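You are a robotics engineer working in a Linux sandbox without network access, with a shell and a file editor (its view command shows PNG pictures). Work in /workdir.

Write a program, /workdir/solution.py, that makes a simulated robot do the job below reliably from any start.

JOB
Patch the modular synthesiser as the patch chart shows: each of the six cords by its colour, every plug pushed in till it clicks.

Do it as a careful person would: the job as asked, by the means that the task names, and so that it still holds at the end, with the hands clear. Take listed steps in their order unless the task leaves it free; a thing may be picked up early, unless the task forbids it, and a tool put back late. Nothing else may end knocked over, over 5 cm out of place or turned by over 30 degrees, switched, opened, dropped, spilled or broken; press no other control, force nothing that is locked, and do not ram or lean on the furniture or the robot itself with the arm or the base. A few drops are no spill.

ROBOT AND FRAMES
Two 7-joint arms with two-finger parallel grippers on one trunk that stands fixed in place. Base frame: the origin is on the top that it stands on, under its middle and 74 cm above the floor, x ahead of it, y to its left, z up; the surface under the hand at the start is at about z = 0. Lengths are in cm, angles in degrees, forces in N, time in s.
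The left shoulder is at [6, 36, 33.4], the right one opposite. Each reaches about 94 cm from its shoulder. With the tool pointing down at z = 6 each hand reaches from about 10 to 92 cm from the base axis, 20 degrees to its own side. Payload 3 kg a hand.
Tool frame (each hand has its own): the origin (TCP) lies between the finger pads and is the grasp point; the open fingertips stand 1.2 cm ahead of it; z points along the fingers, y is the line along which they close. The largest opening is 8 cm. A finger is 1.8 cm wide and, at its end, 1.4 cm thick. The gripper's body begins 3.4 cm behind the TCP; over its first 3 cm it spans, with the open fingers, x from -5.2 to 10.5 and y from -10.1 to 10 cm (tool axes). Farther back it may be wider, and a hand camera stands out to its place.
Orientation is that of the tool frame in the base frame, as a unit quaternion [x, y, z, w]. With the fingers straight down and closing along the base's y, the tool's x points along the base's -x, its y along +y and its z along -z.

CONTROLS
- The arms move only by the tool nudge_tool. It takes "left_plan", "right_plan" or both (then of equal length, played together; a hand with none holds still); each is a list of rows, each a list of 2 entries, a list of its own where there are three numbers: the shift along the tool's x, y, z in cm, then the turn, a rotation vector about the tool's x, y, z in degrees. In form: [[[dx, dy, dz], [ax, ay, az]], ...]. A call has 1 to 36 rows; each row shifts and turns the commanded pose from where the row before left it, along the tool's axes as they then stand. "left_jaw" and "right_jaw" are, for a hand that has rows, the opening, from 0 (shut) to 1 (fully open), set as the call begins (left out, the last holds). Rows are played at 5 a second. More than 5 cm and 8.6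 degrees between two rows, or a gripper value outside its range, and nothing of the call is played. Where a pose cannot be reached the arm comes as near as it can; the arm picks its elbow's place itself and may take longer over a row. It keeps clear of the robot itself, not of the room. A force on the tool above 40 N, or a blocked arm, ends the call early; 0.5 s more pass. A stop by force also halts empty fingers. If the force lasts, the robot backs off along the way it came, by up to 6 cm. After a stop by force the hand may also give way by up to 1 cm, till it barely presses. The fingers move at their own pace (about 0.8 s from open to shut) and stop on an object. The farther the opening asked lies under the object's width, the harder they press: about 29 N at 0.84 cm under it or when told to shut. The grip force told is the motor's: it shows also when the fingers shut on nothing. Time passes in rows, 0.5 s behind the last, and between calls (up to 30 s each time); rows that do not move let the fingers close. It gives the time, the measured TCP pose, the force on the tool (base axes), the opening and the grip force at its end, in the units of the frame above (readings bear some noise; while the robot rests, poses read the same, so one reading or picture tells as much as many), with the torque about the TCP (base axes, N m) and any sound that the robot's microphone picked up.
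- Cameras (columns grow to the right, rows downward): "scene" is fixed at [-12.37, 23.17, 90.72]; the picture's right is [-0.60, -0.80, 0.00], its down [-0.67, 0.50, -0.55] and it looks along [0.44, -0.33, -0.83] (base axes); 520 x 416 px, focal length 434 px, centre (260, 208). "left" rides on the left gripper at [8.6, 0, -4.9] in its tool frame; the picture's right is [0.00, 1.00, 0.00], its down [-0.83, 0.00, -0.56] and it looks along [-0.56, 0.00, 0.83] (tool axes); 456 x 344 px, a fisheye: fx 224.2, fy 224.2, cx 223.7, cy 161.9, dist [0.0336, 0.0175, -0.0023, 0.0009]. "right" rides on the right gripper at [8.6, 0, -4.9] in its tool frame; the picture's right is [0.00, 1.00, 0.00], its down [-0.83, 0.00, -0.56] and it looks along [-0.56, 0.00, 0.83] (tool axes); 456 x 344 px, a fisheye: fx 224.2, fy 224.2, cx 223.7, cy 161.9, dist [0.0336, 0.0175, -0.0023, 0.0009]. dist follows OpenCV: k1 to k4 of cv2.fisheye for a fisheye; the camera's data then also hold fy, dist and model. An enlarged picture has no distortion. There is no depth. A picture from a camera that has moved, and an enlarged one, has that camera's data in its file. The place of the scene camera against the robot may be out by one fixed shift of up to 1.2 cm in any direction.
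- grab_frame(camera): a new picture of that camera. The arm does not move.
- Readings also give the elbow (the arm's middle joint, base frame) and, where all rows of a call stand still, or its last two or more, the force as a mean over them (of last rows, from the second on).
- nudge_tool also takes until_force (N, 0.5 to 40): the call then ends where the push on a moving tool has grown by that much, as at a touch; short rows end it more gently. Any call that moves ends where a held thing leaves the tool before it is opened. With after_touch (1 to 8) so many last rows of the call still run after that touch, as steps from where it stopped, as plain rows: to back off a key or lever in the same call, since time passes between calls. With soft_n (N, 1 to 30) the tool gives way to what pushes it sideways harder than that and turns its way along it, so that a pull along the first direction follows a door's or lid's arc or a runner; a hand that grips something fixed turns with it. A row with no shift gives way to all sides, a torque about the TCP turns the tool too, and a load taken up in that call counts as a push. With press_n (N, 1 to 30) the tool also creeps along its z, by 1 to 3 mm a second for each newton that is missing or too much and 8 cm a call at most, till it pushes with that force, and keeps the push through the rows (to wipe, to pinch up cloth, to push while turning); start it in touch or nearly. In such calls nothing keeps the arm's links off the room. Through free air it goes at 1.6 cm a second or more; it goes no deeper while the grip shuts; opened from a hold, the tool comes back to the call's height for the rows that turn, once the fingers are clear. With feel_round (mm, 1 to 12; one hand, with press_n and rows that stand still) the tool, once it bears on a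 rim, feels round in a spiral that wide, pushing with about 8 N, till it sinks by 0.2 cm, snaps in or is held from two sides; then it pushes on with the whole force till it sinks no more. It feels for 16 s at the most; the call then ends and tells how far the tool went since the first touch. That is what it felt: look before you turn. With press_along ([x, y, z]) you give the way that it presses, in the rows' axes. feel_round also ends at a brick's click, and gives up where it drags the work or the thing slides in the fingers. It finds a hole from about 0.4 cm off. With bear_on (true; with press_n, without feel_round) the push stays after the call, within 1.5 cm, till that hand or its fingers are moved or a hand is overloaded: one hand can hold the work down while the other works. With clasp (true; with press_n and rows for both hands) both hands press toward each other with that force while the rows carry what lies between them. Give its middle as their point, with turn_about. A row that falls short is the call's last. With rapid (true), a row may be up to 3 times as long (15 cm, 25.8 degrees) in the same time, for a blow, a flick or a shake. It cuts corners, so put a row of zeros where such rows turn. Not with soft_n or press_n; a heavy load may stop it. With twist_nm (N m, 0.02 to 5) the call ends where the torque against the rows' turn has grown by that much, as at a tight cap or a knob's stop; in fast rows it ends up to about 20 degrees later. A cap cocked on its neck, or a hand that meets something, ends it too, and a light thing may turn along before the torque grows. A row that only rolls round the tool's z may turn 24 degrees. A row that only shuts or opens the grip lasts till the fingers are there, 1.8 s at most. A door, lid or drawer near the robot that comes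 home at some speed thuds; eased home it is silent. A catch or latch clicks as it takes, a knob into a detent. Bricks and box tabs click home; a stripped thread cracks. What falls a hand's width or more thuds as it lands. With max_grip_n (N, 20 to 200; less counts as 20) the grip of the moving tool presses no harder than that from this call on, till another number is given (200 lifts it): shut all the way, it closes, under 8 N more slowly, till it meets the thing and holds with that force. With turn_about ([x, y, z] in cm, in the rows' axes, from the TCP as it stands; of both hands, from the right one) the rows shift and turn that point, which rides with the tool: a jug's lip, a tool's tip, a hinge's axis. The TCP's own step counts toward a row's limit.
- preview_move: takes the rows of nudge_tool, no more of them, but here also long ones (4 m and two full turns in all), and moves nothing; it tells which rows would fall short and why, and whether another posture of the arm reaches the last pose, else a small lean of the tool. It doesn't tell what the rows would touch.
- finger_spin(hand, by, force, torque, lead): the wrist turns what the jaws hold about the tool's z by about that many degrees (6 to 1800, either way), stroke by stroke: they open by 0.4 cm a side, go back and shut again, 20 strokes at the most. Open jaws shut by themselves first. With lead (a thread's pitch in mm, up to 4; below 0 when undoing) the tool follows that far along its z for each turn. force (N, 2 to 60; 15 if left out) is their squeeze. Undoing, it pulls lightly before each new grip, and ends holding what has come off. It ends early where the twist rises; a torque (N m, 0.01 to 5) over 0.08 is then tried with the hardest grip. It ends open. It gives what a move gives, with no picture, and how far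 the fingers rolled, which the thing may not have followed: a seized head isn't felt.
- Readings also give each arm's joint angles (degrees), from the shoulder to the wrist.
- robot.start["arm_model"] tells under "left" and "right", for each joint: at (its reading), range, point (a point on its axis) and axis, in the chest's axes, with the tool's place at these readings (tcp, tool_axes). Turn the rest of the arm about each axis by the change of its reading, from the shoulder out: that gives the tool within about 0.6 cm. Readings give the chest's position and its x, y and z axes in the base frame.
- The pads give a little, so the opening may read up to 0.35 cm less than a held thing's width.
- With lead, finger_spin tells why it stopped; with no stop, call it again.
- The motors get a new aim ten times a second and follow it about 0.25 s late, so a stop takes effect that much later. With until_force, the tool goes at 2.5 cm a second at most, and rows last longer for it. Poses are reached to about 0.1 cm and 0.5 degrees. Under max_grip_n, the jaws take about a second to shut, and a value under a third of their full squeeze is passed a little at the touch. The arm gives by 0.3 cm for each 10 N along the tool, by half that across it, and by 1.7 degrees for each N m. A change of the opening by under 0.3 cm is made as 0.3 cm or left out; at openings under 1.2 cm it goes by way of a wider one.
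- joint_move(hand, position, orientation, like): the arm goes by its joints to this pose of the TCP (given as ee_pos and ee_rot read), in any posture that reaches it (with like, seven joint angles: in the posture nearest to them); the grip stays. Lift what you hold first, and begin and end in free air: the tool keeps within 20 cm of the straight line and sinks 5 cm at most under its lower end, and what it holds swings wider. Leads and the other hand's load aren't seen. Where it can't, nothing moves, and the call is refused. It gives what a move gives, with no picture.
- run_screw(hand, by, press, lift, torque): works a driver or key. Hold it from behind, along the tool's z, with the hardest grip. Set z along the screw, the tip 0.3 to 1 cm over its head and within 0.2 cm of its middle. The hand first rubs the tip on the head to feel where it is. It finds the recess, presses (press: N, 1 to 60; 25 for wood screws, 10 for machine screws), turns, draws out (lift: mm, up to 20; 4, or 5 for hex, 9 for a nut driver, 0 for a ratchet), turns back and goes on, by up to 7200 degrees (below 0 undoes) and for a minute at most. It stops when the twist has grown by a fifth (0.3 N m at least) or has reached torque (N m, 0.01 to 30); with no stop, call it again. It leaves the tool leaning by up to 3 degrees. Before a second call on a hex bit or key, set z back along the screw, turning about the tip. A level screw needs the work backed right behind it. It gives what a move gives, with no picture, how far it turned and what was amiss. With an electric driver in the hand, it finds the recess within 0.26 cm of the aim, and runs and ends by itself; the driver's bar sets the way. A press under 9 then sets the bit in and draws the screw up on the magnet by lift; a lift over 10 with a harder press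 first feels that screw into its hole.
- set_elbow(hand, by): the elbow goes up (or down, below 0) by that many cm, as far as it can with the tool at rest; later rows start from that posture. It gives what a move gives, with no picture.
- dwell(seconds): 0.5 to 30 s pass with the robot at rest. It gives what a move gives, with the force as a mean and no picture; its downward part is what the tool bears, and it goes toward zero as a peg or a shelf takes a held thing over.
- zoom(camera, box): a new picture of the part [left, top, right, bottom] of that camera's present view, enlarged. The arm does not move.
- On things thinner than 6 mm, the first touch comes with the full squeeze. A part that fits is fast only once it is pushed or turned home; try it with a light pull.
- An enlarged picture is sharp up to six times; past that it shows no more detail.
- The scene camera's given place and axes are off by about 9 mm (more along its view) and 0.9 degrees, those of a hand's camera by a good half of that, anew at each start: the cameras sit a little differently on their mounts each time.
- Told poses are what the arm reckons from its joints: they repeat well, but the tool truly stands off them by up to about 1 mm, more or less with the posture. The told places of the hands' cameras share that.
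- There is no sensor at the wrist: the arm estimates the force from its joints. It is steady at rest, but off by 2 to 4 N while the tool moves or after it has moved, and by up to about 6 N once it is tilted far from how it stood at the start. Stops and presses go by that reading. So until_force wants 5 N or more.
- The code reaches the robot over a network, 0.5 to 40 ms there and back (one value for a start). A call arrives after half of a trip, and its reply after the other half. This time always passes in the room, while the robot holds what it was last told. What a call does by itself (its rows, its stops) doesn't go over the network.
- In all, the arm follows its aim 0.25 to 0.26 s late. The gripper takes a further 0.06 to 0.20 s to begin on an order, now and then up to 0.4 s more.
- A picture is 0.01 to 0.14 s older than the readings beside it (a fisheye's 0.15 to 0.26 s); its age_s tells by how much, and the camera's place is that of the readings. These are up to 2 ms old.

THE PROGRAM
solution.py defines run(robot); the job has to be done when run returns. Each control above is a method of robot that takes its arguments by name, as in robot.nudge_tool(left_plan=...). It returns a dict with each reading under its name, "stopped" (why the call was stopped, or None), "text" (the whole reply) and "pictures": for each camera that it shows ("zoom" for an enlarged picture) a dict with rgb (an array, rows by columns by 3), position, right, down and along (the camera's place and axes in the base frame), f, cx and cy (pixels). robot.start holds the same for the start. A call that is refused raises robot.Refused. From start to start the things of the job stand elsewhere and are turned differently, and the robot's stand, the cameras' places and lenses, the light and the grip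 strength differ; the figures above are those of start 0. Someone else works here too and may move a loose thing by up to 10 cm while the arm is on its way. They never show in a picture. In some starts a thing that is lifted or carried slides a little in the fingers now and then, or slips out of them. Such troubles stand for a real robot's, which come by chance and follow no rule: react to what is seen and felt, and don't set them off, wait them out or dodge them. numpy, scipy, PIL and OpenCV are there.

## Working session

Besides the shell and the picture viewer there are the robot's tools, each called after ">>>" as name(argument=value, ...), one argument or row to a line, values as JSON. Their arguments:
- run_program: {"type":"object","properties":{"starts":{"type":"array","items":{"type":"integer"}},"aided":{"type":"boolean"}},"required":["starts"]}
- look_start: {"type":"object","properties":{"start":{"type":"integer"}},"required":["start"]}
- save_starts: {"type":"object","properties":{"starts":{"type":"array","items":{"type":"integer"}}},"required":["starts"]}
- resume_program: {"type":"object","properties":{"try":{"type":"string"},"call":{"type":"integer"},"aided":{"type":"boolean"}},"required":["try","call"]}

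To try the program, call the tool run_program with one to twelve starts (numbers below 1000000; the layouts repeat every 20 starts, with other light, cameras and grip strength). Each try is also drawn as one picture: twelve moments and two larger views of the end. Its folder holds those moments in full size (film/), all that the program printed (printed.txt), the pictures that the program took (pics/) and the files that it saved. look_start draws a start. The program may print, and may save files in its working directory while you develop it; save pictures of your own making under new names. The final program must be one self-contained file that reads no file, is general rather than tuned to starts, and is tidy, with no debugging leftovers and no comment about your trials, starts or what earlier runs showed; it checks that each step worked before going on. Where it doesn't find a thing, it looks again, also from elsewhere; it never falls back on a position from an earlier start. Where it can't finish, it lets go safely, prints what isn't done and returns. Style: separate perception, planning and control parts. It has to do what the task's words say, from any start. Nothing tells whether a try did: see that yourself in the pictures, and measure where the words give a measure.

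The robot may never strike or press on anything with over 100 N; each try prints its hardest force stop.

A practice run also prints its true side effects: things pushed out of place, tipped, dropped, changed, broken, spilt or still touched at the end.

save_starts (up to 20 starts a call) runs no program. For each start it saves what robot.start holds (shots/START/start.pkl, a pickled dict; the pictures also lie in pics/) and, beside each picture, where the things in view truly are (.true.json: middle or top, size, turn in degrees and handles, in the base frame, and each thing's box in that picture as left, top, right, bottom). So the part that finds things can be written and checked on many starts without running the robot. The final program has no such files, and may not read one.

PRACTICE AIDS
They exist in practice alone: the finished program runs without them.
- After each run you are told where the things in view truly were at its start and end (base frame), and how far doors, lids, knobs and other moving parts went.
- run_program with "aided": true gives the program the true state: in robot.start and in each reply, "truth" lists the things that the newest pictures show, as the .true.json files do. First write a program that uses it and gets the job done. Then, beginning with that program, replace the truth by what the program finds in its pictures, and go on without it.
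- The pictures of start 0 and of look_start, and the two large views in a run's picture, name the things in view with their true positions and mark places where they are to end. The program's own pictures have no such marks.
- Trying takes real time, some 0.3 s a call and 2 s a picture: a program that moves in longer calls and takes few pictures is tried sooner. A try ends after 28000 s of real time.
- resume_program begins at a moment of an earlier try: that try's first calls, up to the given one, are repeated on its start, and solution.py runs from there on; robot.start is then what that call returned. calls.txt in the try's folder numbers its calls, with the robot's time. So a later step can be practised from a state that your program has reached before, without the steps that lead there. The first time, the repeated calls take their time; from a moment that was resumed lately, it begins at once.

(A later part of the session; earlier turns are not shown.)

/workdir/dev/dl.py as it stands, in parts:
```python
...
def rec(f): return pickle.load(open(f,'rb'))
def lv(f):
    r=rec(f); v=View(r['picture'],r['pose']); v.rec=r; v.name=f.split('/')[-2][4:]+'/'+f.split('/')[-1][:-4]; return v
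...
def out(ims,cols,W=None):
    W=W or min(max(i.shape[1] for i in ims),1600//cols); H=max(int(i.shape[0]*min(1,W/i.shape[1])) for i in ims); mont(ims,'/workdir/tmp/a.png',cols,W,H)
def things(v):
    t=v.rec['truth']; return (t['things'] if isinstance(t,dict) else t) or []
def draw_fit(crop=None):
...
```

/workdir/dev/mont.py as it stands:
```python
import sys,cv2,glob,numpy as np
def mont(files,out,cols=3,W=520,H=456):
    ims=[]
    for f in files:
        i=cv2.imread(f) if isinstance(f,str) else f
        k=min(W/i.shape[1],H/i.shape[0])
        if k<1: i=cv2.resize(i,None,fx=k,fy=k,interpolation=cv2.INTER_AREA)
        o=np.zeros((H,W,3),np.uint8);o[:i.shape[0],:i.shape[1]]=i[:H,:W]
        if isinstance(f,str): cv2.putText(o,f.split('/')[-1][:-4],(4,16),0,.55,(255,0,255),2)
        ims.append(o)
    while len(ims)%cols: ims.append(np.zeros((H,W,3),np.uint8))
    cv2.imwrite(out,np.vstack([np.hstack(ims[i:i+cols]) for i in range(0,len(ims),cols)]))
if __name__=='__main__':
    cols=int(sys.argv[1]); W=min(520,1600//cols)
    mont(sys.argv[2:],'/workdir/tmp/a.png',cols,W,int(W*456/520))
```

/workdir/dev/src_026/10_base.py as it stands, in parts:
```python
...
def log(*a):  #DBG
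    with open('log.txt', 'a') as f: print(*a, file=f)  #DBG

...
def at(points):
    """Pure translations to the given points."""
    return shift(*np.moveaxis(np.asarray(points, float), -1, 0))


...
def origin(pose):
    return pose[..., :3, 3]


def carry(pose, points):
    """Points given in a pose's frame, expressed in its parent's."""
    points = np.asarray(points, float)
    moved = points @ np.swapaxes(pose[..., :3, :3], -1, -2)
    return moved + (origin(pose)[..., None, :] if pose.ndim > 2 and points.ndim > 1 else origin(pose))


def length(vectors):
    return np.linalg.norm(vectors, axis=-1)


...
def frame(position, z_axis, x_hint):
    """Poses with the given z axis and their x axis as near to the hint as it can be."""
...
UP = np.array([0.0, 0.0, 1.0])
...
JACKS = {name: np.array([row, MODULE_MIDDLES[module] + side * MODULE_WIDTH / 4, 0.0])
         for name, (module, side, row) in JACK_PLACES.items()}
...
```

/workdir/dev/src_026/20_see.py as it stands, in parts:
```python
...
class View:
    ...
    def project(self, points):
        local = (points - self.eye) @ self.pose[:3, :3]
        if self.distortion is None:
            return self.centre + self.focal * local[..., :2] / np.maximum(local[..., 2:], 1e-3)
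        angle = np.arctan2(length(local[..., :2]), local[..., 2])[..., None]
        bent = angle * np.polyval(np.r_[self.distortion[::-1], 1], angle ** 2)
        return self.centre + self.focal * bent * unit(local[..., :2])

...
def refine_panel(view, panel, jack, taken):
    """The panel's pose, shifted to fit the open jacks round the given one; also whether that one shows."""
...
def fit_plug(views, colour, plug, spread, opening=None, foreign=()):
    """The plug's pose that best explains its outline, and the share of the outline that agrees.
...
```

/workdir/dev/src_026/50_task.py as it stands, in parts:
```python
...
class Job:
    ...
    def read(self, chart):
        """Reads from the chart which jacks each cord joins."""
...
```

```bash
cd /workdir; cat dev/src/20_see.py | sed -n 1,500p
```

```text
# ======================================================================================
# Perception
# ======================================================================================


def told_pose(picture):
    return frame(np.asarray(picture["position"], float), picture["along"], np.asarray(picture["right"], float))


class View:
    """A picture with its camera model."""

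    def __init__(self, picture, pose=None, cast=0.0):
        self.picture, self.rgb, self.cast = picture, np.asarray(picture["rgb"]), cast
        self.pose = told_pose(picture) if pose is None else pose
        self.eye = origin(self.pose)
        self.focal = np.array([picture["f"], picture.get("fy", picture["f"])])
        self.centre = np.array([picture["cx"], picture["cy"]]) - 0.5
        self.distortion = picture["dist"] if picture.get("model") == "fisheye" else None

    def placed(self, pose):
        """The same picture with the camera taken to stand elsewhere."""
        return View(self.picture, pose, self.cast)

    def project(self, points):
        local = (points - self.eye) @ self.pose[:3, :3]
        if self.distortion is None:
            return self.centre + self.focal * local[..., :2] / np.maximum(local[..., 2:], 1e-3)
        angle = np.arctan2(length(local[..., :2]), local[..., 2])[..., None]
        bent = angle * np.polyval(np.r_[self.distortion[::-1], 1], angle ** 2)
        return self.centre + self.focal * bent * unit(local[..., :2])

    def sample(self, image, points):
        """An image's values where points show in it; NaN outside."""
        return sample_pixels(image, self.project(points))


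def sample_pixels(image, pixels):
    flat = np.clip(pixels.reshape(-1, 2), -10, 5000).astype(np.float32)
    padded = np.pad(flat, ((0, 1024 - len(flat) % 1024), (0, 0))).reshape(-1, 1024, 2)
    values = cv2.remap(np.asarray(image, np.float32), padded, None, cv2.INTER_LINEAR, borderValue=(np.nan,) * 4)
    return values.reshape((-1,) + image.shape[2:])[:len(flat)].reshape(pixels.shape[:-1] + image.shape[2:])


def plane(pose, xs, ys):
    """A raster of points in the xy plane of a pose."""
    x, y = np.meshgrid(xs, ys, indexing="ij")
    return carry(pose, np.stack([x, y, np.zeros_like(x)], -1))


def chroma(rgb):
    """Two colour coordinates that don't change with brightness; a colour cast only shifts them."""
    red, green, blue = np.moveaxis(np.log(np.asarray(rgb, np.float32) + 12), -1, 0)
    return np.stack([(red - green) / 2 ** 0.5, (red + green - 2 * blue) / 6 ** 0.5], -1)


def likeness(views, points, colours):
    """For each row of points, the best correlation of a view's colours there with the given ones."""
    wanted = chroma(colours) - chroma(colours).mean(0)
    scores = []
    for view, image in views:
        seen = view.sample(image, points)
        known = np.isfinite(seen)
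        seen = np.nan_to_num(seen)
        seen = (seen - seen.sum(-2, keepdims=True) / np.maximum(known.sum(-2, keepdims=True), 1)) * known
        spread = np.sqrt(((seen ** 2).sum((-1, -2)) + 0.01 * len(wanted)) * (wanted ** 2).sum())
        scores.append((seen * wanted).sum((-1, -2)) / spread)
    return np.max(scores, 0)


def find_pattern(views, points, colours, stand, xs, ys):
    """Where a flat colour pattern stands on the table, and how well it fits; `stand` lifts and tilts it."""
    images = [(view, chroma(cv2.GaussianBlur(view.rgb, (0, 0), 0.8))) for view in views]
    places = np.stack(grid(xs, ys, np.arange(-32, 33, 4.0)), 1)
    for size in (1.0, 0.4, 0.15, 0):
        poses = shift(places[:, 0], places[:, 1]) @ turn("z", places[:, 2]) @ stand
        scores = np.concatenate([likeness(images, carry(part, points), colours)
                                 for part in np.array_split(poses, len(poses) // 4000 + 1)])
        places = places[scores.argmax()] + size * np.stack(grid(*[np.linspace(-1.5, 1.5, 7)] * 3), 1) * [1, 1, 2]
    return poses[scores.argmax()], scores.max()


def find_panel(views):
    """The panel's rough pose from the colours of its modules."""
    module, side, x = grid(np.arange(6), (-2.6, 2.6), (-6.9, -3.0, 3.0, 6.9))
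    points = np.stack([x, MODULE_MIDDLES[module] + side, 0 * x], 1)
    colours = np.array(MODULE_COLOURS)[module]
    rim_x, rim_module = grid((-11.5, 11.5), np.arange(1, 5))
    rim = np.stack([rim_x, MODULE_MIDDLES[rim_module], np.full(len(rim_x), -PANEL_HEIGHT)], 1)
    pose, score = find_pattern(views, np.r_[points, rim], np.r_[colours, [(200, 170, 120)] * len(rim)],
                               shift(z=PANEL_HEIGHT), np.arange(15, 55, 1.5), np.arange(-45, 45, 1.5))
    log('panel', origin(pose), heading(pose[:3, 0]), score)  #DBG
    return pose if score > 0.75 else None


def chart_patches():
    """Points on the chart's module headers, its legend and the bare paper, with their colours."""
    points, colours = [], []
    for middle, colour in zip(MODULE_MIDDLES[1:5], MODULE_COLOURS[1:5]):
        points += [(CHART_HEADER + up, middle + side, 0) for side in (-2.9, 0, 2.9) for up in (-0.6, 0.6)]
        colours += [colour] * 6
    for row, colour in enumerate(CORD_COLOURS.values()):
        points += [(LEGEND_TOP - row * LEGEND_STEP + up, LEGEND_SIDE + side, 0) for side in (-2.8, 2.8) for up in (-0.4, 0.4)]
        colours += [colour] * 4
    bare = [(x, y, 0) for x in (2, 7, 12, 28) for y in (-18, -9, 0, 10)]
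    return np.array(points + bare, float), np.array(colours + [(220, 220, 220)] * len(bare))


def find_chart(views):
    """The chart's rough pose."""
    pose, score = find_pattern(views, *chart_patches(), turn("y", -CHART_SLOPE),
                               np.arange(36, 72, 1.0), np.arange(-50, 50, 1.5))
    log('chart', origin(pose), heading(pose[:3, 0]), score)  #DBG
    return pose if score > 0.6 else None


def disc(radius, cell):
    """A smoothing kernel in the shape of a disc."""
    span = np.arange(-int(radius / cell) - 1, int(radius / cell) + 2) * cell
    kernel = np.clip((radius - np.hypot(*np.meshgrid(span, span))) / cell + 0.5, 0, 1)
    return (kernel / kernel.sum()).astype(np.float32)


def peak(image):
    """The place of an image's highest value, finer than a pixel; None if it lies on the border."""
    row, column = np.unravel_index(np.argmax(image), image.shape)
    if not (0 < row < image.shape[0] - 1 and 0 < column < image.shape[1] - 1):
        return None
    lines = np.array([image[row - 1:row + 2, column], image[row, column - 1:column + 2]])
    return np.array([row, column]) + (lines[:, 0] - lines[:, 2]) / (2 * lines @ [1, -2, 1] - 1e-9)


def hole_map(view, points, cell):
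    """How much each point of a raster looks like the dark mouth of a jack."""
    light = np.log(view.sample(view.rgb.max(2), points) + 15)
    unseen = ndimage.maximum_filter(np.isnan(light), int(0.9 / cell))
    light = np.nan_to_num(light, nan=4.0)
    mouth = cv2.filter2D(light, -1, disc(0.9 * HOLE_RADIUS, cell))
    reach = 1.7 * HOLE_RADIUS / cell
    blurred = cv2.GaussianBlur(light, (0, 0), 0.08 / cell)
    ring = [ndimage.shift(blurred, reach * np.array([np.cos(a), np.sin(a)]), order=0, mode="nearest")
            for a in np.arange(12) * np.pi / 6]
    return np.where(unseen, 0, np.min(ring, 0) - mouth), np.where(unseen, -9, -mouth)


def align_jacks(view, panel):
    """Where on the panel's plane the jacks seem to lie in a view whose camera is only roughly known."""
    cell, xs, ys = 0.08, np.arange(-12, 6, 0.08), np.arange(-26, 26, 0.08)
    holes = ndimage.maximum_filter(hole_map(view, plane(panel, xs, ys), cell)[0].clip(0, 0.5), 7)
    holes = cv2.GaussianBlur(holes, (0, 0), 1.5)
    x, y, yaw, scale = grid(np.arange(-3, 3.1, 0.25), np.arange(-3, 3.1, 0.25), np.arange(-4, 4.1, 1), (0.96, 0.98, 1, 1.02, 1.04))
    points = carry(shift(x, y) @ turn("z", yaw), JACK_POINTS) * scale[:, None, None]
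    scores = np.nan_to_num(sample_pixels(holes, (points[..., 1::-1] - [ys[0], xs[0]]) / cell)).sum(1)
    return points[scores.argmax()]


def find_holes(view, panel, guesses, reach):
    """The pixel of the jack mouth near each guess (panel frame), or NaN where none shows."""
    cell = 0.025
    span = np.arange(-reach - 0.6, reach + 0.6, cell)
    inner = np.abs(span) <= reach
    pixels = np.full((len(guesses), 2), np.nan)
    for k, guess in enumerate(guesses):
        holes, darkness = hole_map(view, plane(panel @ at(guess), span, span), cell)
        holes, darkness = holes[inner][:, inner], darkness[inner][:, inner]
        if holes.max() > 0.2:
            place = peak(np.where(ndimage.maximum_filter(holes, 7) == holes.max(), darkness, -9))
            if place is not None:
                pixels[k] = view.project(carry(panel @ at(guess), np.r_[span[inner][0] + place * cell, 0]))
    return pixels


def hole_misses(view, panel, pixels):
    """How far, in cm across the line of sight, the jacks stand from the pixels where they were found."""
    points = carry(panel, JACK_POINTS)
    misses = (view.project(points) - pixels) / view.focal * length(points - view.eye)[:, None]
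    return misses[np.isfinite(misses[:, 0])]


def refine_panel(view, panel, jack, taken):
    """The panel's pose, shifted to fit the open jacks round the given one; also whether that one shows."""
    wanted = np.array([name not in taken and length(JACKS[name] - JACKS[jack]) < 8 for name in JACKS])
    pixels = np.full((len(JACKS), 2), np.nan)
    pixels[wanted] = find_holes(view, panel, JACK_POINTS[wanted], 0.35)

    def misses(numbers):
        return np.r_[hole_misses(view, panel @ at(numbers), pixels).ravel() / 0.015, numbers / 0.3]

    numbers = optimize.least_squares(misses, np.zeros(3), loss="soft_l1", x_scale=0.1).x
    agree = length(hole_misses(view, panel @ at(numbers), pixels)) < 0.05
    names = [name for name, pixel in zip(JACKS, pixels) if np.isfinite(pixel[0])]
    log('   holes', numbers.round(3).tolist(), dict(zip(names, (10 * length(hole_misses(view, panel @ at(numbers), pixels))).round(2).tolist())))  #DBG
    return panel @ at(numbers), jack in np.array(names)[agree]


def calibrate(views, panel):
    """From views of the jacks by one hand: the camera's correction and the panel's pose; None if they disagree."""
    guesses, reach, numbers = [align_jacks(view, panel) for view in views], 0.5, np.zeros(9)

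    def unpack(numbers):
        correction = tweak(numbers)
        return [view.placed(view.pose @ correction) for view in views], panel @ shift(*numbers[6:8]) @ turn("z", numbers[8])

    def misses(numbers, found):
        placed, pose = unpack(numbers)
        return np.concatenate([hole_misses(view, pose, pixels).ravel() for view, pixels in zip(placed, found)])

    for scale in (0.1, 0.02):
        placed, pose = unpack(numbers)
        found = [find_holes(view, pose, guess, reach) for view, guess in zip(placed, guesses)]
        numbers = optimize.least_squares(lambda n: np.r_[misses(n, found), n[:6] * 0.01], numbers,
                                         loss="cauchy", f_scale=scale, x_scale=0.1).x
        guesses, reach = [JACK_POINTS] * len(views), 0.25
    rest = length(misses(numbers, found).reshape(-1, 2))
    log('calibrate', numbers.round(3).tolist(), len(rest), np.percentile(rest, [50, 90]) * 10, origin(unpack(numbers)[1]))  #DBG
    return (tweak(numbers), unpack(numbers)[1]) if (rest < 0.08).sum() >= 5 * len(views) else None


def refine_chart(view, chart):
    """The chart's pose that best lays its colour patches on a close view."""
    points, colours = chart_patches()
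    for blur in (5, 2):
        image = [(view, chroma(cv2.GaussianBlur(view.rgb, (0, 0), blur)))]

        def misfit(numbers):
            slid = numbers * [1, 1, 1, 2, 2, 2]
            return 1e-3 * numbers[3:5] @ numbers[3:5] - likeness(image, carry(chart @ tweak(slid), points), colours)

        start = np.r_[np.zeros((1, 6)), np.eye(6) * blur / 4]
        fit = optimize.minimize(misfit, np.zeros(6), method="Nelder-Mead", options=dict(initial_simplex=start, xatol=0.02))
        chart = chart @ tweak(fit.x * [1, 1, 1, 2, 2, 2])
    return chart, -fit.fun


def read_chart(view, chart):
    """The two jacks that the chart's diagram marks in each colour; None if it can't be read."""
    cell = 0.08
    span = np.arange(-0.96, 1, cell)
    legend = [np.nanmedian(chroma(view.sample(view.rgb, plane(
        chart @ shift(LEGEND_TOP - row * LEGEND_STEP, LEGEND_SIDE), (-0.3, 0, 0.3), (-2.9, -2.7, 2.7, 2.9)))), (0, 1))
        for row in range(len(CORD_COLOURS))]
    paper = np.nanmedian(chroma(view.sample(view.rgb, plane(chart, (14, 19, 23), np.arange(-19, 19)))), (0, 1))
    legend = np.array(legend) - paper
    patch = {colour: [] for colour in CORD_COLOURS}
    for name, (row, side, _) in JACKS.items():
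        tint = chroma(view.sample(view.rgb, plane(chart @ shift(CHART_ROWS[row], side), span, span))) - paper
        shares = tint @ legend.T / (legend ** 2).sum(1)
        kinds = np.where(shares.max(2) > 0.4, (unit(tint) @ unit(legend).T).argmax(2), -1)
        cover = [cv2.filter2D((kinds == k).astype(np.float32), -1, disc(0.4, cell))[5:-5, 5:-5].max() for k in range(len(legend))]
        if max(cover) > 0.75:
            patch[list(CORD_COLOURS)[np.argmax(cover)]].append(name)
        log('  dot', name, np.array(cover)) if 0.5 < max(cover) < 0.9 else 0  #DBG
    return patch if all(len(names) == 2 for names in patch.values()) else None


def colour_cast(view, points):
    """How the camera tints things, judged by the wood at the given points of the table."""
    seen = chroma(view.sample(view.rgb, points)).reshape(-1, 2) - chroma(WOOD)
    seen = seen[length(seen) < 0.3]
    return np.median(seen, 0) if len(seen) > 50 else np.zeros(2)


def stretch_distance(points, ends):
    """How far points lie from the line between two ends."""
    first, last = np.array(ends, np.float32)
    share = np.clip((points - first) @ (last - first) / length(last - first) ** 2, 0, 1)
    return length(points - first - share[..., None] * (last - first))


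def tint(view, colour):
    """For each pixel, how surely it has a cord's colour, from 0 to 1."""
    rgb = cv2.GaussianBlur(view.rgb, (0, 0), 0.8)
    seen = chroma(rgb) - view.cast
    others = [paint for name, paint in CORD_PAINTS.items() if name != colour] + [BACKGROUND]
    rival = np.min([stretch_distance(seen, paint) for paint in others], 0)
    return np.clip(0.5 + 6 * (rival - stretch_distance(seen, CORD_PAINTS[colour])), 0, 1) * (rgb.max(2) > 22)


def plug_template():
    """Points round a lying plug (plug frame) and how much each should have the plug's colour."""
    parts = [(np.linspace(-2.6, -0.2, 7), (-0.42, 0, 0.42), 1.0), ((-3.1, -3.5, -3.9, -4.4), (0,), 0.3),
             (np.linspace(-2.6, -0.2, 5), (-0.95, 0.95), -0.5), ((0.35, 0.7, 1.1), (-0.4, 0, 0.4), -0.6),
             ((-3.3, -3.8), (-0.62, 0.62), -0.2)]
    points, weights = [], []
    for zs, ys, weight in parts:
        z, y = grid(zs, ys)
        points.append(np.stack([0 * z, y, z], 1))
        weights.append(np.full(len(z), weight / len(z)))
    return np.concatenate(points), np.concatenate(weights)


def find_plugs(view, image, points):
    """Poses of up to two plugs lying at raster points, best first; `image` is the view's tint for their colour."""
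    ring = 0.35 * np.array([(0, 0, 0), (1, 0, 0), (-1, 0, 0), (0, 1, 0), (0, -1, 0)])
    points = points[view.sample(image, points[:, None] + ring).mean(1) > 0.65]
    points = points[::len(points) // 1500 + 1]
    if not len(points):
        return at(points)
    template, weights = plug_template()
    lying = turn("z", np.arange(0, 360, 7.5)) @ LYING @ shift(z=BARREL_LENGTH / 2)
    scores = np.nan_to_num(view.sample(image, points[:, None, None] + carry(lying, template))) @ weights
    plugs = []
    while scores.max() > 0.8 and len(plugs) < 2:
        place, way = np.unravel_index(scores.argmax(), scores.shape)
        plugs.append(at(points[place]) @ lying[way])
        log('   plug', origin(plugs[-1]), heading(plugs[-1][:3, 2]).round(), scores.max().round(2))  #DBG
        local = carry(inverse(plugs[-1]), points)
        scores[(abs(local[:, 1]) < 1.0) & (abs(local[:, 2] + 2) < 3.2)] = 0
    return np.reshape(plugs, (-1, 4, 4))


def find_cord(view, image, points):
    """Poses along a thin cord lying at raster points, each with its z axis along the cord."""
    points = points[view.sample(image, points) > 0.55]
    if len(points) < 30:
        return np.zeros((0, 4, 4))
    tree, poses = cKDTree(points), []
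    for point in points[np.unique(np.floor(points[:, :2] / 1.5), axis=0, return_index=True)[1]]:
        near = points[tree.query_ball_point(point, 1.6)]
        spreads, axes = np.linalg.eigh(np.cov(near[:, :2].T)) if len(near) > 8 else (np.zeros(2), None)
        if spreads[1] > 0.55 and spreads[0] < 0.06:
            poses.append(frame(near.mean(0), np.r_[axes[:, 1], 0], UP))
    return np.reshape(poses, (-1, 4, 4))


def find_marks(view, image, points, width):
    """The raster points that lie amid a patch of the colour of at least that width."""
    points = points[view.sample(image, points) > 0.55]
    ring = carry(turn("z", np.arange(0, 360, 45)), (width / 2, 0, 0))
    return at(points[(view.sample(image, points[:, None] + ring) > 0.5).all(1)])


# Poses of what shows of a cord: its plugs, straight pieces, all points on it, and the points on its barrels and pins.
Seen = namedtuple("Seen", "plugs pieces marks blobs")
UNSEEN = Seen(*np.zeros((4, 0, 4, 4)))


def look_for_cord(view, colour, points):
    """What a view shows of a cord at raster points that lie as high as a plug's axis."""
    image, low = tint(view, colour), points - (BARREL_RADIUS - CORD_RADIUS) * UP
    plugs = find_plugs(view, image, points)
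    pins = (plugs[:, None] @ shift(z=np.array([0.3, 0.7, 1.1]))).reshape(-1, 4, 4)
    return Seen(plugs, find_cord(view, image, low), find_marks(view, image, low, 0.12),
                np.concatenate([find_marks(view, image, points, 0.6), pins]))


def cord_under_fingers(view, tool, opening):
    """Whether a cord shows where the open fingers are to come down."""
    x, y, side = grid(np.linspace(-0.9, 0.9, 7), opening / 2 + np.linspace(-0.25, 1.25, 8), (-1, 1))
    points = carry(tool, np.stack([x, side * y, 0 * x + 1.1], 1))
    return any((view.sample(tint(view, colour), points) > 0.6).mean() > 0.04 for colour in CORD_COLOURS)


def inspect_jack(view, panel, jack, colour):
    """How much of the place over a jack has a plug's colour, and whether the jack's hole and bare nut show."""
    barrel = np.stack(grid((-0.3, 0.3), (-0.3, 0.3), np.linspace(0.4, 3, 7)), 1)
    nut = carry(turn("z", np.arange(0, 360, 30)), (0.42, 0, 0))
    cover, nut_cover = (np.nan_to_num(view.sample(tint(view, colour), carry(panel, JACKS[jack] + points))).mean()
                        for points in (barrel, nut))
    inspect_jack.last = nut_cover  #DBG
    return cover, nut_cover < 0.4 and np.isfinite(find_holes(view, panel, JACKS[jack][None], 0.25)).all()


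def plug_outline(plug, eye):
    """Points on the outline of a plug's barrel and sleeve as seen from an eye, and the outward direction at each."""
    x, y, z = carry(inverse(plug), eye)
    facing, half = np.arctan2(y, x), np.arccos(min(BARREL_RADIUS / np.hypot(x, y), 1))
    hidden = max(z + BARREL_LENGTH, 0) / np.hypot(x, y) * BARREL_RADIUS
    depths = np.r_[np.linspace(0.1, BARREL_LENGTH - 0.12, 16), BARREL_LENGTH + np.linspace(0.15, SLEEVE_LENGTH - 0.1, 6)]
    depths = depths[(depths < BARREL_LENGTH) | (depths > BARREL_LENGTH + max(hidden, 0.5 * abs(z) / np.hypot(x, y)))]
    angle, depth = grid(facing + half * np.array([-1, 1]), depths)
    along = np.tile(UP, (len(angle), 1))
    for end, face_shows in ((0.0, z > 0), (BARREL_LENGTH, z < -BARREL_LENGTH)):
        arc = np.linspace(-1.25, 1.25, 14) if end == 0 else np.r_[np.linspace(-1.3, -0.7, 6), np.linspace(0.7, 1.3, 6)]
        rim = facing + np.pi * face_shows + arc
        angle, depth = np.r_[angle, rim], np.r_[depth, np.full(len(rim), end)]
        along = np.r_[along, np.stack([-np.sin(rim), np.cos(rim), 0 * rim], 1)]
    radius = np.where(depth > BARREL_LENGTH, np.interp(depth - BARREL_LENGTH, (0, SLEEVE_LENGTH), SLEEVE_RADII), BARREL_RADIUS)
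    points = np.stack([radius * np.cos(angle), radius * np.sin(angle), -depth], 1)
    outward = unit(np.cross(along, points - (x, y, z)))
    return points, outward * np.sign((outward * (points + UP * BARREL_LENGTH / 2)).sum(1))[:, None]


def behind_fingers(points, eye, opening):
    """Whether the fingers touch or hide points, all in the tool frame."""
    ray = points[:, None] + unit(eye - points)[:, None] * np.linspace(0, 4, 21)[:, None]
    return ((abs(ray[..., 0]) < 1.05) & (ray[..., 2] < 1.3) & (abs(ray[..., 1]) > opening / 2 - 0.06)).any(1)


def visible_outline(view, plug, opening):
    points, outward = plug_outline(plug, view.eye)
    keep = slice(None) if opening is None else ~behind_fingers(carry(plug, points), view.eye, opening)
    return points[keep], outward[keep]


def search_plug(views, colour, near):
    """The best pose for a plug near one that lies flat, though it may lean on its pin: a list of one, or none."""
    images = [cv2.GaussianBlur(tint(view, colour), (0, 0), 2.5) for view in views]
    offsets = np.stack(grid(np.arange(-2.4, 2.5, 0.3), np.arange(-2.4, 2.5, 0.3), (0, 0.4)), 1)
    best, found = 0.6, []
    for way, pitch in zip(*grid(np.arange(-48, 49, 12), np.arange(0, 61, 12))):
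        height = max(BARREL_RADIUS, PIN_RADIUS + PIN_LENGTH * np.sin(np.radians(pitch)))
        plug = at(origin(near) * [0, 0, -1] + height * UP) @ near @ turn("x", way) @ turn("y", -pitch)
        scores = -0.02 * length(offsets) - pitch / 1500
        for view, image in zip(views, images):
            points, outward = plug_outline(plug, view.eye)
            inside, outside = (view.sample(image, carry(plug, points + step * outward) + offsets[:, None]) for step in (-0.25, 0.3))
            scores = scores + np.nan_to_num(inside - outside).mean(1) / len(views)
        if scores.max() > best:
            best, found = scores.max(), [at(offsets[scores.argmax()]) @ plug]
    search_plug.last = best  #DBG
    return found


def match_outline(views, images, plug, spread, opening):
    """The change of a plug's pose, by random search, that best puts its colour inside its outline and not outside."""
    rng, numbers = np.random.default_rng(0), np.zeros(5)
    for reach, band in ((1.3, 0.28), (0.6, 0.2), (0.3, 0.12)):
        tries = numbers + reach * spread * rng.normal(size=(1200, 5))
        poses = plug @ at(tries[:, :3]) @ spin(np.c_[tries[:, 3:], np.zeros(len(tries))])
        scores = -0.4 * ((tries / spread) ** 2).sum(1)
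        for view, image in zip(views, images):
            points, outward = visible_outline(view, plug @ tweak(np.r_[numbers, 0]), opening)
            soft = cv2.GaussianBlur(image, (0, 0), 0.4 * band * view.focal[0] / length(origin(plug) - view.eye))
            inside, outside = (view.sample(soft, carry(poses, points + side * band * outward)) for side in (-0.8, 1))
            scores += np.nan_to_num(inside - outside).sum(1)
        numbers = tries[np.argsort(-scores)[:12]].mean(0)
    return numbers


def trace_outline(view, image, plug, reach, opening):
    """Outline points (plug frame), the pixels of the edges found near them, those edges' normals and weights."""
    points, outward = visible_outline(view, plug, opening)
    pixels = view.project(carry(plug, points))
    normals = unit(view.project(carry(plug, points + 0.01 * outward)) - pixels)
    scale = view.focal[0] / length(origin(plug) - view.eye)
    band = max(6, int(0.3 * scale))
    steps = np.arange(-int(2 * reach * scale) - band - 4, int(2 * reach * scale) + band + 5) / 2
    lines = pixels[:, None] + normals[:, None] * steps[:, None]
    rgb = np.sqrt(sample_pixels(cv2.GaussianBlur(view.rgb.astype(np.float32), (0, 0), 1.0), lines))
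    slope = np.nan_to_num(length(np.gradient(rgb, axis=1))) * 2
    share = ndimage.uniform_filter1d(np.nan_to_num(sample_pixels(image, lines)), band, axis=1)
    inside, outside = np.roll(share, band // 2 + 2, 1), np.roll(share, -band // 2 - 2, 1)
    crest = slope >= ndimage.maximum_filter1d(slope, 5, axis=1)
    merit = crest * np.sqrt(slope) * (0.15 + inside) * (1.15 - outside) * (1 - 0.4 * (steps / steps[-1]) ** 2)
    best = merit[:, band:-band].argmax(1) + band
    rows = np.arange(len(points))
    around = best[:, None] + np.arange(-3, 4)
    mass = np.maximum(slope[rows[:, None], around] - 0.6 * slope[rows, best][:, None], 0) + 1e-9
    found = pixels + normals * ((mass * steps[around]).sum(1) / mass.sum(1))[:, None]
    return points, found, normals / scale, np.clip(merit[rows, best] / 0.4, 0, 1) ** 2


def fit_plug(views, colour, plug, spread, opening=None, foreign=()):
    """The plug's pose that best explains its outline, and the share of the outline that agrees.

    `spread` tells how far each of the five numbers of the pose may be off. With an `opening` all is in the frame of
    the tool that holds the plug. The views numbered in `foreign` share an unknown small shift of their camera.
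    """
    images = [tint(view, colour).astype(np.float32) for view in views]
    numbers = np.r_[match_outline(views, images, plug, np.array(spread), opening), 0, 0, 0]
    log('   rough', numbers[:5])  #DBG
    spread = np.r_[spread, 0.1, 0.1, 0.1]

    def unpack(numbers):
        placed = [view.placed(view.pose @ at(numbers[5:])) if k in foreign else view for k, view in enumerate(views)]
        return placed, plug @ tweak(np.r_[numbers[:5], 0])

    def misses(numbers, traces):
        placed, pose = unpack(numbers)
        return np.concatenate([((view.project(carry(pose, points)) - found) * normals).sum(1)
                               for view, (points, found, normals, _) in zip(placed, traces)])

    for reach in np.geomspace(0.22, 0.08, 4):
        placed, pose = unpack(numbers)
        traces = [trace_outline(view, image, pose, reach, opening) for view, image in zip(placed, images)]
        weights = np.concatenate([trace[3] for trace in traces])
        for _ in range(4):
            now = misses(numbers, traces)
            slopes = np.stack([misses(numbers + 1e-3 * step, traces) - now for step in np.eye(8)], 1) / 1e-3
            trust = weights / (1 + (now / (0.45 * reach)) ** 2) ** 2 / (0.4 * reach) ** 2
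            normal = slopes.T @ (slopes * trust[:, None]) + np.diag(spread ** -2.0)
            numbers = numbers - np.linalg.solve(normal, slopes.T @ (trust * now) + numbers / spread ** 2)
    good = (abs(misses(numbers, traces)) < 0.055) & (weights > 0.3)
    fit_plug.last = (unpack(numbers), traces, good)  #DBG
    log('   fit', numbers, 'good', good.mean().round(2), len(good), 'sd', np.sqrt(np.diag(np.linalg.inv(normal)))[:5])  #DBG
    return unpack(numbers)[1], good.mean() if len(good) else 0.0


def fit_lying_plug(views, colour, near):
    """The same for a plug on the table, which may lean on its pin where it doesn't seem to lie flat."""
    spread = (0.25, 0.35, 0.4, 6, 8)
    flat, share = fit_plug(views, colour, near, spread)
    others = [fit_plug(views, colour, plug, spread) for plug in search_plug(views, colour, near)] if share < 0.6 else []
    return next((fit for fit in others if fit[1] > share + 0.05), (flat, share))
```

```bash
cd /workdir; cat dev/dl.py; cat dev/t28.py; cat dev/ed.py; cat dev/build.sh; ls runs/026_start108 | grep -E "check|aim" | tr '\n' ' '; grep -E "RESULT|MISHAP" runs/026_start108/log.txt | cut -c1-120 | uniq -c -w 50
```

```text
import sys;sys.path.insert(0,'/workdir/dev')
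from sol import *
import sol,glob
from mont import mont
sol.log=print
def rec(f): return pickle.load(open(f,'rb'))
def lv(f):
    r=rec(f); v=View(r['picture'],r['pose']); v.rec=r; v.name=f.split('/')[-2][4:]+'/'+f.split('/')[-1][:-4]; return v
def lvs(pat): return [lv(f) for f in sorted(glob.glob('/workdir/runs/'+pat))]
def u8(a): return np.ascontiguousarray(np.nan_to_num(a).clip(0,255).astype(np.uint8)[...,::-1]) if a.ndim==3 else cv2.cvtColor(np.nan_to_num(a*255).clip(0,255).astype(np.uint8),cv2.COLOR_GRAY2BGR)
def out(ims,cols,W=None):
    W=W or min(max(i.shape[1] for i in ims),1600//cols); H=max(int(i.shape[0]*min(1,W/i.shape[1])) for i in ims); mont(ims,'/workdir/tmp/a.png',cols,W,H)
def things(v):
    t=v.rec['truth']; return (t['things'] if isinstance(t,dict) else t) or []
def draw_fit(crop=None):
    (placed,pose),traces,good=fit_plug.last; k=0; ims=[]
    for v,(P,F,N,W) in zip(placed,traces):
        o=u8(v.rgb.astype(float)); px=v.project(carry(pose,P)); tip=v.project(carry(pose,[[0,0,1.2],[0,0,0]]))
        z=1
        if crop: 
            c=v.project(carry(pose,[0,0,-1.])); h=crop*v.focal[0]/length(origin(pose)-v.eye); z=200/h
            o=cv2.warpAffine(o,np.array([[z,0,200-z*c[0]],[0,z,200-z*c[1]]]),(400,400),flags=cv2.INTER_CUBIC); px,F,tip=[(a-c)*z+200 for a in (px,F,tip)]
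        for a,b in zip(px,F):
            cv2.circle(o,tuple((a*8).astype(int)),10,(255,255,255),-1,cv2.LINE_AA,3); cv2.circle(o,tuple((b*8).astype(int)),8,(0,255,0) if good[k] else (255,0,255),-1,cv2.LINE_AA,3); k+=1
        cv2.circle(o,tuple((tip[0]*8).astype(int)),16,(0,0,255),-1,cv2.LINE_AA,3)
        ims.append(o)
    return ims
# inspect_jack on saved check views
from dl import *
sol.log=lambda *a:0
for d in sorted(sum((glob.glob('/workdir/runs/%s_*'%r) for r in sys.argv[1:]),[])):
    fs=sorted(glob.glob(d+'/v*_check_*.pkl'))[:4]; cov={}; holes=[]; nuts=[]; openh={}
    for f in fs:
        v=lv(f); v.cast=v.rec['cast']; n=v.rec['note']
        for j,c in n['seated'].items():
            a,h=inspect_jack(v,n['panel'],j,c); cov[j]=max(cov.get(j,0),a)
            if h: holes.append((j,round(float(a),2),round(float(inspect_jack.last),2)))
        for j in set(JACKS)-set(n['seated']):
            a,h=inspect_jack(v,n['panel'],j,'purple'); openh[j]=openh.get(j,0)+int(h)
    print(d[-11:],len(fs),'min cover',round(float(min(cov.values())),2),'false holes',holes,'open jacks seen',list(openh.values()))
B,S,P,C,T=['/workdir/dev/src/'+x for x in ('10_base.py','20_see.py','30_plan.py','40_ctrl.py','50_task.py')]
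def sub(f,a,b,n=1):
    s=open(f).read(); assert a in s,(f,a); open(f,'w').write(s.replace(a,b) if n==0 else s.replace(a,b,n))
def cut(f,a,b,new):
    "replace from marker a up to (not including) marker b"
    s=open(f).read(); i=s.index(a); j=s.index(b,i+1) if b else len(s); open(f,'w').write(s[:i]+new+s[j:])
#!/bin/bash
# build.sh [final] : concatenates dev/src into solution.py
cd /workdir
if [ "$1" = final ]; then cat dev/src/*.py | grep -v '#DBG' | sed -E "s/, tag=('[^']*'|f'[^']*'|tag)//" > solution.py; else cat dev/src/*.py "$@" > solution.py; fi
python3 -m py_compile solution.py && cp solution.py dev/sol.py
v029_aim_left.pkl v039_aim_left.pkl v053_aim_left.pkl v063_aim_left.pkl v077_aim_left.pkl v087_aim_left.pkl v101_aim_left.pkl v111_aim_left.pkl v125_aim_left.pkl v135_aim_left.pkl v149_aim_left.pkl v166_check_right.pkl v167_check_right.pkl v168_check_right.pkl v169_check_right.pkl v193_check_right.pkl v194_check_right.pkl v195_check_right.pkl v196_check_right.pkl v210_aim_left.pkl v220_aim_left.pkl v221_check_right.pkl v222_check_right.pkl v223_check_right.pkl v224_check_right.pkl       1   RESULT green FILTER SWEEP left True 217.3
      1   RESULT green WOBBLE SINE left True 313.4
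      1   RESULT orange AMPLIFIER INPUT left True 520.9
      1   RESULT orange FILTER OUT left True 614.5
      1   RESULT red KEYS PITCH left True 799.7
      1   RESULT red OSCILLATOR PITCH left True 896.2
      1   RESULT yellow KEYS GATE left True 1078.5
      1   RESULT yellow ENVELOPE GATE left False 1205.6
      1   RESULT yellow ENVELOPE GATE left True 1243.6
      1   RESULT blue OSCILLATOR TRIANGLE left True 1428.1
      1   RESULT blue FILTER INPUT left True 1533.4
      1 MISHAP The purple cord the plug keels over 1742.5
      2 MISHAP Getting clear the left hand fell short (out of reach) 1758.0
      1 MISHAP Looking for the cord no camera can get there 1789.6
      1 MISHAP The purple cord no hand can take it 1803.5
      1 MISHAP The purple cord it does not lie where it did 1816.3
      1 MISHAP The purple cord the right hand fell short (stopped in row 8 (right hand): the force on the tool passed its limit 
     13 MISHAP The purple cord it does not lie where it did 1856.8
      1 MISHAP The purple cord no hand can take it 2145.7
      1 MISHAP The purple cord it does not lie where it did 2167.1
      1 MISHAP The purple cord no hand can take it 2180.3
      1   RESULT purple AMPLIFIER LEVEL left True 2372.4
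      1   RESULT purple ENVELOPE OUT left True 2470.5
```

```bash
cd /workdir/dev; cat > t31.py <<'E'
# height of standing plugs from check views / aim views
from dl import *
sol.log=lambda *a:0
def inside(v,p):
    px=v.project(p); return (px>25).all() and (px<np.array(v.rgb.shape[1::-1])-25).all()
for d in sorted(sum((glob.glob('/workdir/runs/%s*'%r) for r in sys.argv[1:]),[])):
    fs=sorted(glob.glob(d+'/v*_check_*.pkl'))[-4:]; V=[lv(f) for f in fs]
    for v in V: v.cast=v.rec['cast']
    row=[]
    for j,c in V[0].rec['note']['seated'].items():
        hs=[]
        for v in V:
            panel=v.rec['note']['panel']; plug=frame(carry(panel,JACKS[j]),-UP,(1,0,0))
            if not inside(v,origin(plug)+1.5*UP): continue
            p,s=fit_plug([v],c,plug,(0.05,0.05,0.3,1,1))
            hs.append('%.2f/%d'%(p[2,3]-plug[2,3],10*s))
        row.append(j[:3]+j.split()[1][:2]+' '+c[:2]+' '+' '.join(hs))
    print(d[-8:],' | '.join(row))
E
python3 t31.py 026_start108 026_start101 026_start102 026_start110
```

```text
start101 FILSW gr -0.13/3 -0.13/3 | WOBSI gr -0.19/3 0.01/1 -0.14/0 | AMPIN or 0.04/4 0.02/7 | FILOU or -0.23/3 0.26/6 | KEYPI re 0.12/4 0.11/3 | OSCPI re 0.17/7 -0.25/3 | KEYGA ye 0.31/2 0.06/3 | ENVGA ye 0.04/0 -0.13/0 | OSCTR bl 0.06/0 -0.93/2 | FILIN bl -0.09/4 -0.04/4 | AMPLE pu 0.12/5 0.07/7 | ENVOU pu 0.23/3 -0.30/4 -0.17/4
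start102 FILSW gr 0.47/6 -0.28/4 | WOBSI gr -0.19/3 -0.76/0 -0.66/0 | FILOU or 0.07/4 0.13/8 | AMPIN or -0.04/4 -0.02/4 | KEYPI re 0.70/4 0.07/4 | OSCPI re 0.04/9 0.11/3 | KEYGA ye -0.15/3 0.04/4 | ENVGA ye -0.15/0 0.18/1 | FILIN bl -0.04/9 -0.02/7 | OSCTR bl 0.05/0 0.41/0 | AMPLE pu -0.06/5 -0.07/5 | ENVOU pu 0.04/5 -0.27/4
start108 FILSW gr 0.08/2 -0.31/2 | WOBSI gr -0.73/0 -0.07/0 | AMPIN or 0.41/4 0.44/4 | FILOU or 0.06/9 0.11/8 | KEYPI re 0.03/3 0.03/4 | OSCPI re 0.10/5 -0.29/3 | KEYGA ye 0.02/3 -0.02/4 | ENVGA ye 0.55/1 -0.08/0 | OSCTR bl -0.87/0 -0.97/2 | FILIN bl 0.16/5 0.29/7 | AMPLE pu 0.07/5 0.07/4 | ENVOU pu 0.09/4 -0.35/7
start110 FILSW gr 0.49/4 -0.24/4 | WOBSI gr 0.37/0 0.04/0 | AMPIN or 0.00/5 0.04/3 | FILOU or -0.05/5 -0.09/8 | OSCPI re 0.08/7 0.09/5 | KEYPI re 0.04/5 -0.26/5 | KEYGA ye -0.00/5 -0.14/4 | ENVGA ye 0.31/0 -0.25/0 | OSCTR bl -0.85/0 0.04/0 | FILIN bl 0.05/7 -0.10/7 | AMPLE pu 0.01/5 -0.33/6 | ENVOU pu 0.01/5 -0.30/5
```

```bash
cd /workdir; python3 - <<'E'
import glob,re
for d in sorted(glob.glob('runs/025_*')+glob.glob('runs/026_*')):
    L=open(d+'/log.txt').read().split('\n')
    for i,l in enumerate(L):
        if l.startswith('  push False'):
            j=i; 
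            while not L[j].startswith(('  RESULT','MISHAP')): j+=1
            if 'True' not in L[j]: continue
            s=[]
            for m in L[i-4:j]:
                r=re.search(r'p \[(.*?)\] F \[(.*?)\] w ([\d.]+)',m)
                if r: s.append('%s/%d/%s%s'%(r[1].split()[2],float(r[2].split()[2]),r[3],'*' if 'snap' in m else ''))
                elif 'push' in m: s.append('|')
            print(d[5:],L[j][9:30],' '.join(s))
E
```

```text
025_start81 blue OSCILLATOR TRIAN 7.76/14/1.1 7.58/18/1.1 7.53/23/1.1 7.48/6/1.1 | 7.49/4/1.1 7.49/0/1.91 9.54/0/1.91 9.53/0/0.6 9.52/15/0.6 9.52/19/0.6 9.24/19/0.6* | 9.24/2/0.6 9.23/-1/1.89 9.23/-1/0.6 9.24/18/0.6 9.24/4/0.6 9.24/0/1.91
025_start86 blue FILTER INPUT lef 7.97/13/1.12 7.86/19/1.12 7.53/22/1.12 7.44/0/1.12 | 7.44/2/1.12 7.23/1/1.91 9.65/-2/1.91 9.64/-2/0.56 9.64/15/0.56 9.63/19/0.56 9.56/25/0.59 9.03/27/0.66* | 9.04/3/0.66 8.83/0/1.85 9.08/3/0.63 9.05/18/0.63 9.04/4/0.63 9.04/0/1.95
025_start86 green WOBBLE SINE lef 7.81/12/1.12 7.68/18/1.12 7.39/24/1.16 7.44/2/1.12 | 7.44/3/1.12 7.39/1/1.91 9.64/-1/1.91 9.69/0/0.59 9.68/14/0.59 9.67/20/0.59 9.36/24/0.59* | 9.34/5/0.56 9.34/0/1.85 9.46/2/0.59 9.46/17/0.56 9.46/3/0.59 9.21/0/1.88
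025_start99 green WOBBLE SINE lef 7.91/13/1.09 7.82/18/1.09 7.64/22/1.09 7.45/0/1.09 | 7.45/6/1.09 7.47/1/1.91 9.56/0/1.91 9.57/0/0.51 9.58/15/0.51* | 9.56/2/0.51 9.34/0/1.91 9.33/0/0.59 9.29/18/0.59 9.32/3/0.59 9.02/0/1.87
026_start101 green FILTER SWEEP le 7.99/12/1.11 7.91/18/1.11 7.71/24/1.11 7.66/0/1.11 | 7.66/3/1.11 7.59/1/1.92 9.68/-1/1.92 9.65/0/0.6 9.64/13/0.6 9.41/17/0.6 9.25/24/0.6* | 9.23/4/0.6 9.23/0/1.89 9.22/0/0.6 9.23/19/0.6 9.22/4/0.6 9.22/0/1.89
026_start101 blue FILTER INPUT lef 7.98/13/1.11 7.97/18/1.11 7.93/23/1.11 7.74/0/1.11 | 7.75/2/1.11 7.65/2/1.92 9.7/0/1.92 9.7/0/0.6 9.66/13/0.6 9.56/20/0.6 9.17/24/0.63* | 9.14/2/0.63 8.94/1/1.92 9.07/3/0.63 9.04/18/0.63 9.04/2/0.63 9.04/0/1.95Traceback (most recent call last):
  File "<stdin>", line 7, in <module>
IndexError: list index out of range
```

```bash
cd /workdir/dev; cat > t32.py <<'E'
# height of standing neighbours from aim views
from dl import *
sol.log=lambda *a:0
def inside(v,p):
    px=v.project(p); return (px>25).all() and (px<np.array(v.rgb.shape[1::-1])-25).all()
ims=[];R=[]
for d in sorted(sum((glob.glob('/workdir/runs/%s*'%r) for r in sys.argv[1:]),[])):
    ck=sorted(glob.glob(d+'/v*_check_*.pkl')); row=[]
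    for f in sorted(glob.glob(d+'/v*_aim_*.pkl')):
        v=lv(f); v.cast=v.rec['cast']; n=v.rec['note']
        if 'jack' not in n or 'seated' not in n: continue
        p0=rec(ck[0])['note']['panel']
        panel=at(v.rec['target']-1.5*UP-carry(p0,JACKS[n['jack']]))@p0
        panel,_=refine_panel(v,panel,n['jack'],n['seated'])
        for j,c in n['seated'].items():
            plug=frame(carry(panel,JACKS[j]),-UP,(1,0,0))
            if length(JACKS[j]-JACKS[n['jack']])>4.5 or not inside(v,origin(plug)): continue
            p,s=fit_plug([v],c,plug,(0.03,0.03,0.3,0.7,0.7))
            row.append('%s%s %s %.2f/%d'%(j[:3],j.split()[1][:2],c[:2],p[2,3]-plug[2,3],10*s))
            if '108' in d or '110' in d: ims+=draw_fit(3)
    print(d[-8:],' | '.join(row))
out(ims,4)
E
python3 t32.py 026_start
```

```text
start101 FILSW gr 0.31/1 | FILSW gr -0.22/4 | AMPIN or 0.07/1 | FILSW gr 0.12/0 | AMPIN or 1.12/1 | FILSW gr -0.24/4 | AMPIN or 0.03/3 | OSCPI re 0.08/0 | FILSW gr -0.12/4 | FILOU or -0.05/1 | AMPIN or 0.72/5 | ENVGA ye 0.88/1
start102 FILSW gr 0.60/4 | FILSW gr -0.12/5 | FILOU or -0.09/7 | FILSW gr 0.00/4 | FILOU or 0.05/0 | OSCPI re 0.03/1 | AMPIN or 0.03/6 | ENVGA ye -0.36/1
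start103 WOBSI gr -0.20/0 | FILSW gr -0.15/4 | AMPIN or 0.01/2 | OSCPI re 0.14/0 | FILSW gr 0.55/2 | FILOU or 0.04/1 | AMPIN or 0.01/3 | ENVGA ye -0.35/0
start104 FILSW gr 0.03/1 | FILSW gr 0.67/5 | AMPIN or 0.05/3 | OSCPI re -0.04/1 | FILSW gr 0.06/2 | FILOU or 0.30/0 | AMPIN or 0.04/4 | ENVGA ye -0.38/0
start106 FILSW gr -0.26/4 | FILSW gr 0.69/3 | AMPIN or 0.04/4 | OSCPI re 0.05/1 | FILSW gr 0.41/2 | FILOU or 0.07/1 | AMPIN or 0.08/2 | ENVGA ye 0.27/0
start107 FILSW gr 0.36/3 | FILSW gr 0.65/5 | FILOU or -0.09/7 | OSCPI re 0.02/2 | FILSW gr 0.71/0 | FILOU or 0.06/0 | AMPIN or 0.02/2 | ENVGA ye 0.03/0
start108 FILSW gr 0.04/1 | FILSW gr -0.14/3 | AMPIN or 0.35/2 | OSCPI re 0.08/0 | FILSW gr 0.29/1 | FILOU or 0.04/1 | AMPIN or 0.36/4 | AMPIN or 0.36/4 | ENVGA ye 0.02/0
start110 FILSW gr 0.68/2 | FILSW gr -0.18/3 | AMPIN or 0.09/3 | OSCPI re -0.06/1 | FILSW gr 0.06/1 | FILOU or -0.03/0 | AMPIN or 0.04/3 | ENVGA ye -0.41/0
start111 FILSW gr 0.52/1 | FILSW gr -0.18/4 | FILOU or -0.09/8 | OSCPI re 0.07/0 | FILSW gr 0.19/0 | FILOU or -0.40/0 | AMPIN or 0.02/1 | ENVGA ye -0.13/0
start114 FILSW gr 0.31/2 | FILSW gr 0.74/5 | FILOU or -0.06/7 | FILSW gr 0.01/5 | FILOU or -0.13/0 | OSCPI re 0.01/0 | AMPIN or 0.02/3 | ENVGA ye -0.37/0
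start118 FILSW gr 0.26/0 | FILSW gr 0.48/4 | AMPIN or 0.03/2 | OSCPI re 0.05/1 | FILSW gr 0.32/1 | FILOU or 0.02/1 | AMPIN or 0.02/1 | ENVGA ye 0.05/0
start119 WOBSI gr 0.25/1 | FILSW gr 0.40/5 | AMPIN or 0.03/2 | OSCPI re 0.07/1 | FILSW gr 0.03/0 | FILOU or -0.05/1 | AMPIN or 0.03/1 | ENVGA ye 0.15/0
```

```bash
cd /workdir/dev; cat t30.py; python3 - <<'E'
from dl import *
v=lv(sorted(glob.glob('/workdir/runs/026_start101/v*_aim_*.pkl'))[0]); print([t for t in things(v) if 'plug' in t['name']][:2]); print(v.rec['note'].keys())
E
```

```text
# true plug pose at the aim picture against first peck
from dl import *
import re
num=r'-?\d+\.?\d*(?:e-?\d+)?'
def arr(s): return np.array(re.findall(num,s.replace('float64','')),float)
rows=[]
for d in sorted(sum((glob.glob('/workdir/runs/%s_*'%r) for r in sys.argv[1:]),[])):
    L=open(d+'/log.txt').read().split('\n')
    for i,l in enumerate(L):
        if not (l.startswith('   shot') and '_aim_' in l): continue
        j=i+1;pk=None;holes=None
        while j<len(L) and not L[j].startswith(('  RESULT','MISHAP','PLAN','UNPLUG','RESTAGE','   shot')):
            if L[j].startswith('   holes'): holes=arr(L[j].split('{')[0]); nh=L[j].count(':')
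            if L[j].startswith('  peck'): pk=arr(L[j])[:3]; break
            j+=1
        if pk is None: continue
        f=d+'/'+l.split()[1]+'.pkl'; r=rec(f); n=r['note']; t=r['truth']; T=(t['things'] if isinstance(t,dict) else t) or []
        tool=r['tools'][n['holder']]; plug=tool@n['grip']; c=carry(plug,(0,0,-1.2))
        x=min((x for x in T if x['name']==n['colour']+' patch plug'),key=lambda x:length(np.array(x['centre'])-c),default=None)
        e=np.full(3,np.nan) if x is None or length(np.array(x['centre'])-c)>1 else carry(inverse(plug@shift(z=-1.2)),x['centre'])
        rows.append(dict(f=f,peck=pk[0],e=e,tilt=np.nan if np.isnan(e[0]) else x['tilt'],holes=holes,nh=nh,hand=n['holder'],raw=x,jack=n['jack']))
pickle.dump(rows,open('/workdir/tmp/aims.pkl','wb'))
print(rows[0]['raw'])
for name,R in (('hit',[r for r in rows if r['peck']>1.05]),('clean',[r for r in rows if r['peck']<=1.05])):
    E=np.array([r['e'] for r in R]); t=np.array([r['tilt'] for r in R]); H=np.array([r['holes'] for r in R])
    print(name,len(R),'e mean',np.nanmean(E,0),'sd',np.nanstd(E,0),'tilt',np.nanpercentile(t,[10,50,90,100]),'holes',H.mean(0),H.std(0),np.bincount([r['nh'] for r in R]))
for r in rows:
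    if r['peck']>1.05: print(r['f'][14:-4],r['jack'],r['peck'],r['e'],r['tilt'],r['holes'],r['nh'])
[{'name': 'red patch plug', 'centre': [14.6, -3.1, 0.6], 'size': [1.2, 1.2, 5.2], 'yaw': -161.0, 'tilt': 90, 'foot_top_z': [0.0, 1.2]}, {'name': 'red patch plug', 'centre': [18.4, -1.8, 0.6], 'size': [1.2, 1.2, 5.2], 'yaw': -161.0, 'tilt': 90, 'foot_top_z': [0.0, 1.2]}]
dict_keys(['colour', 'holder', 'grip', 'jack', 'seated'])
```

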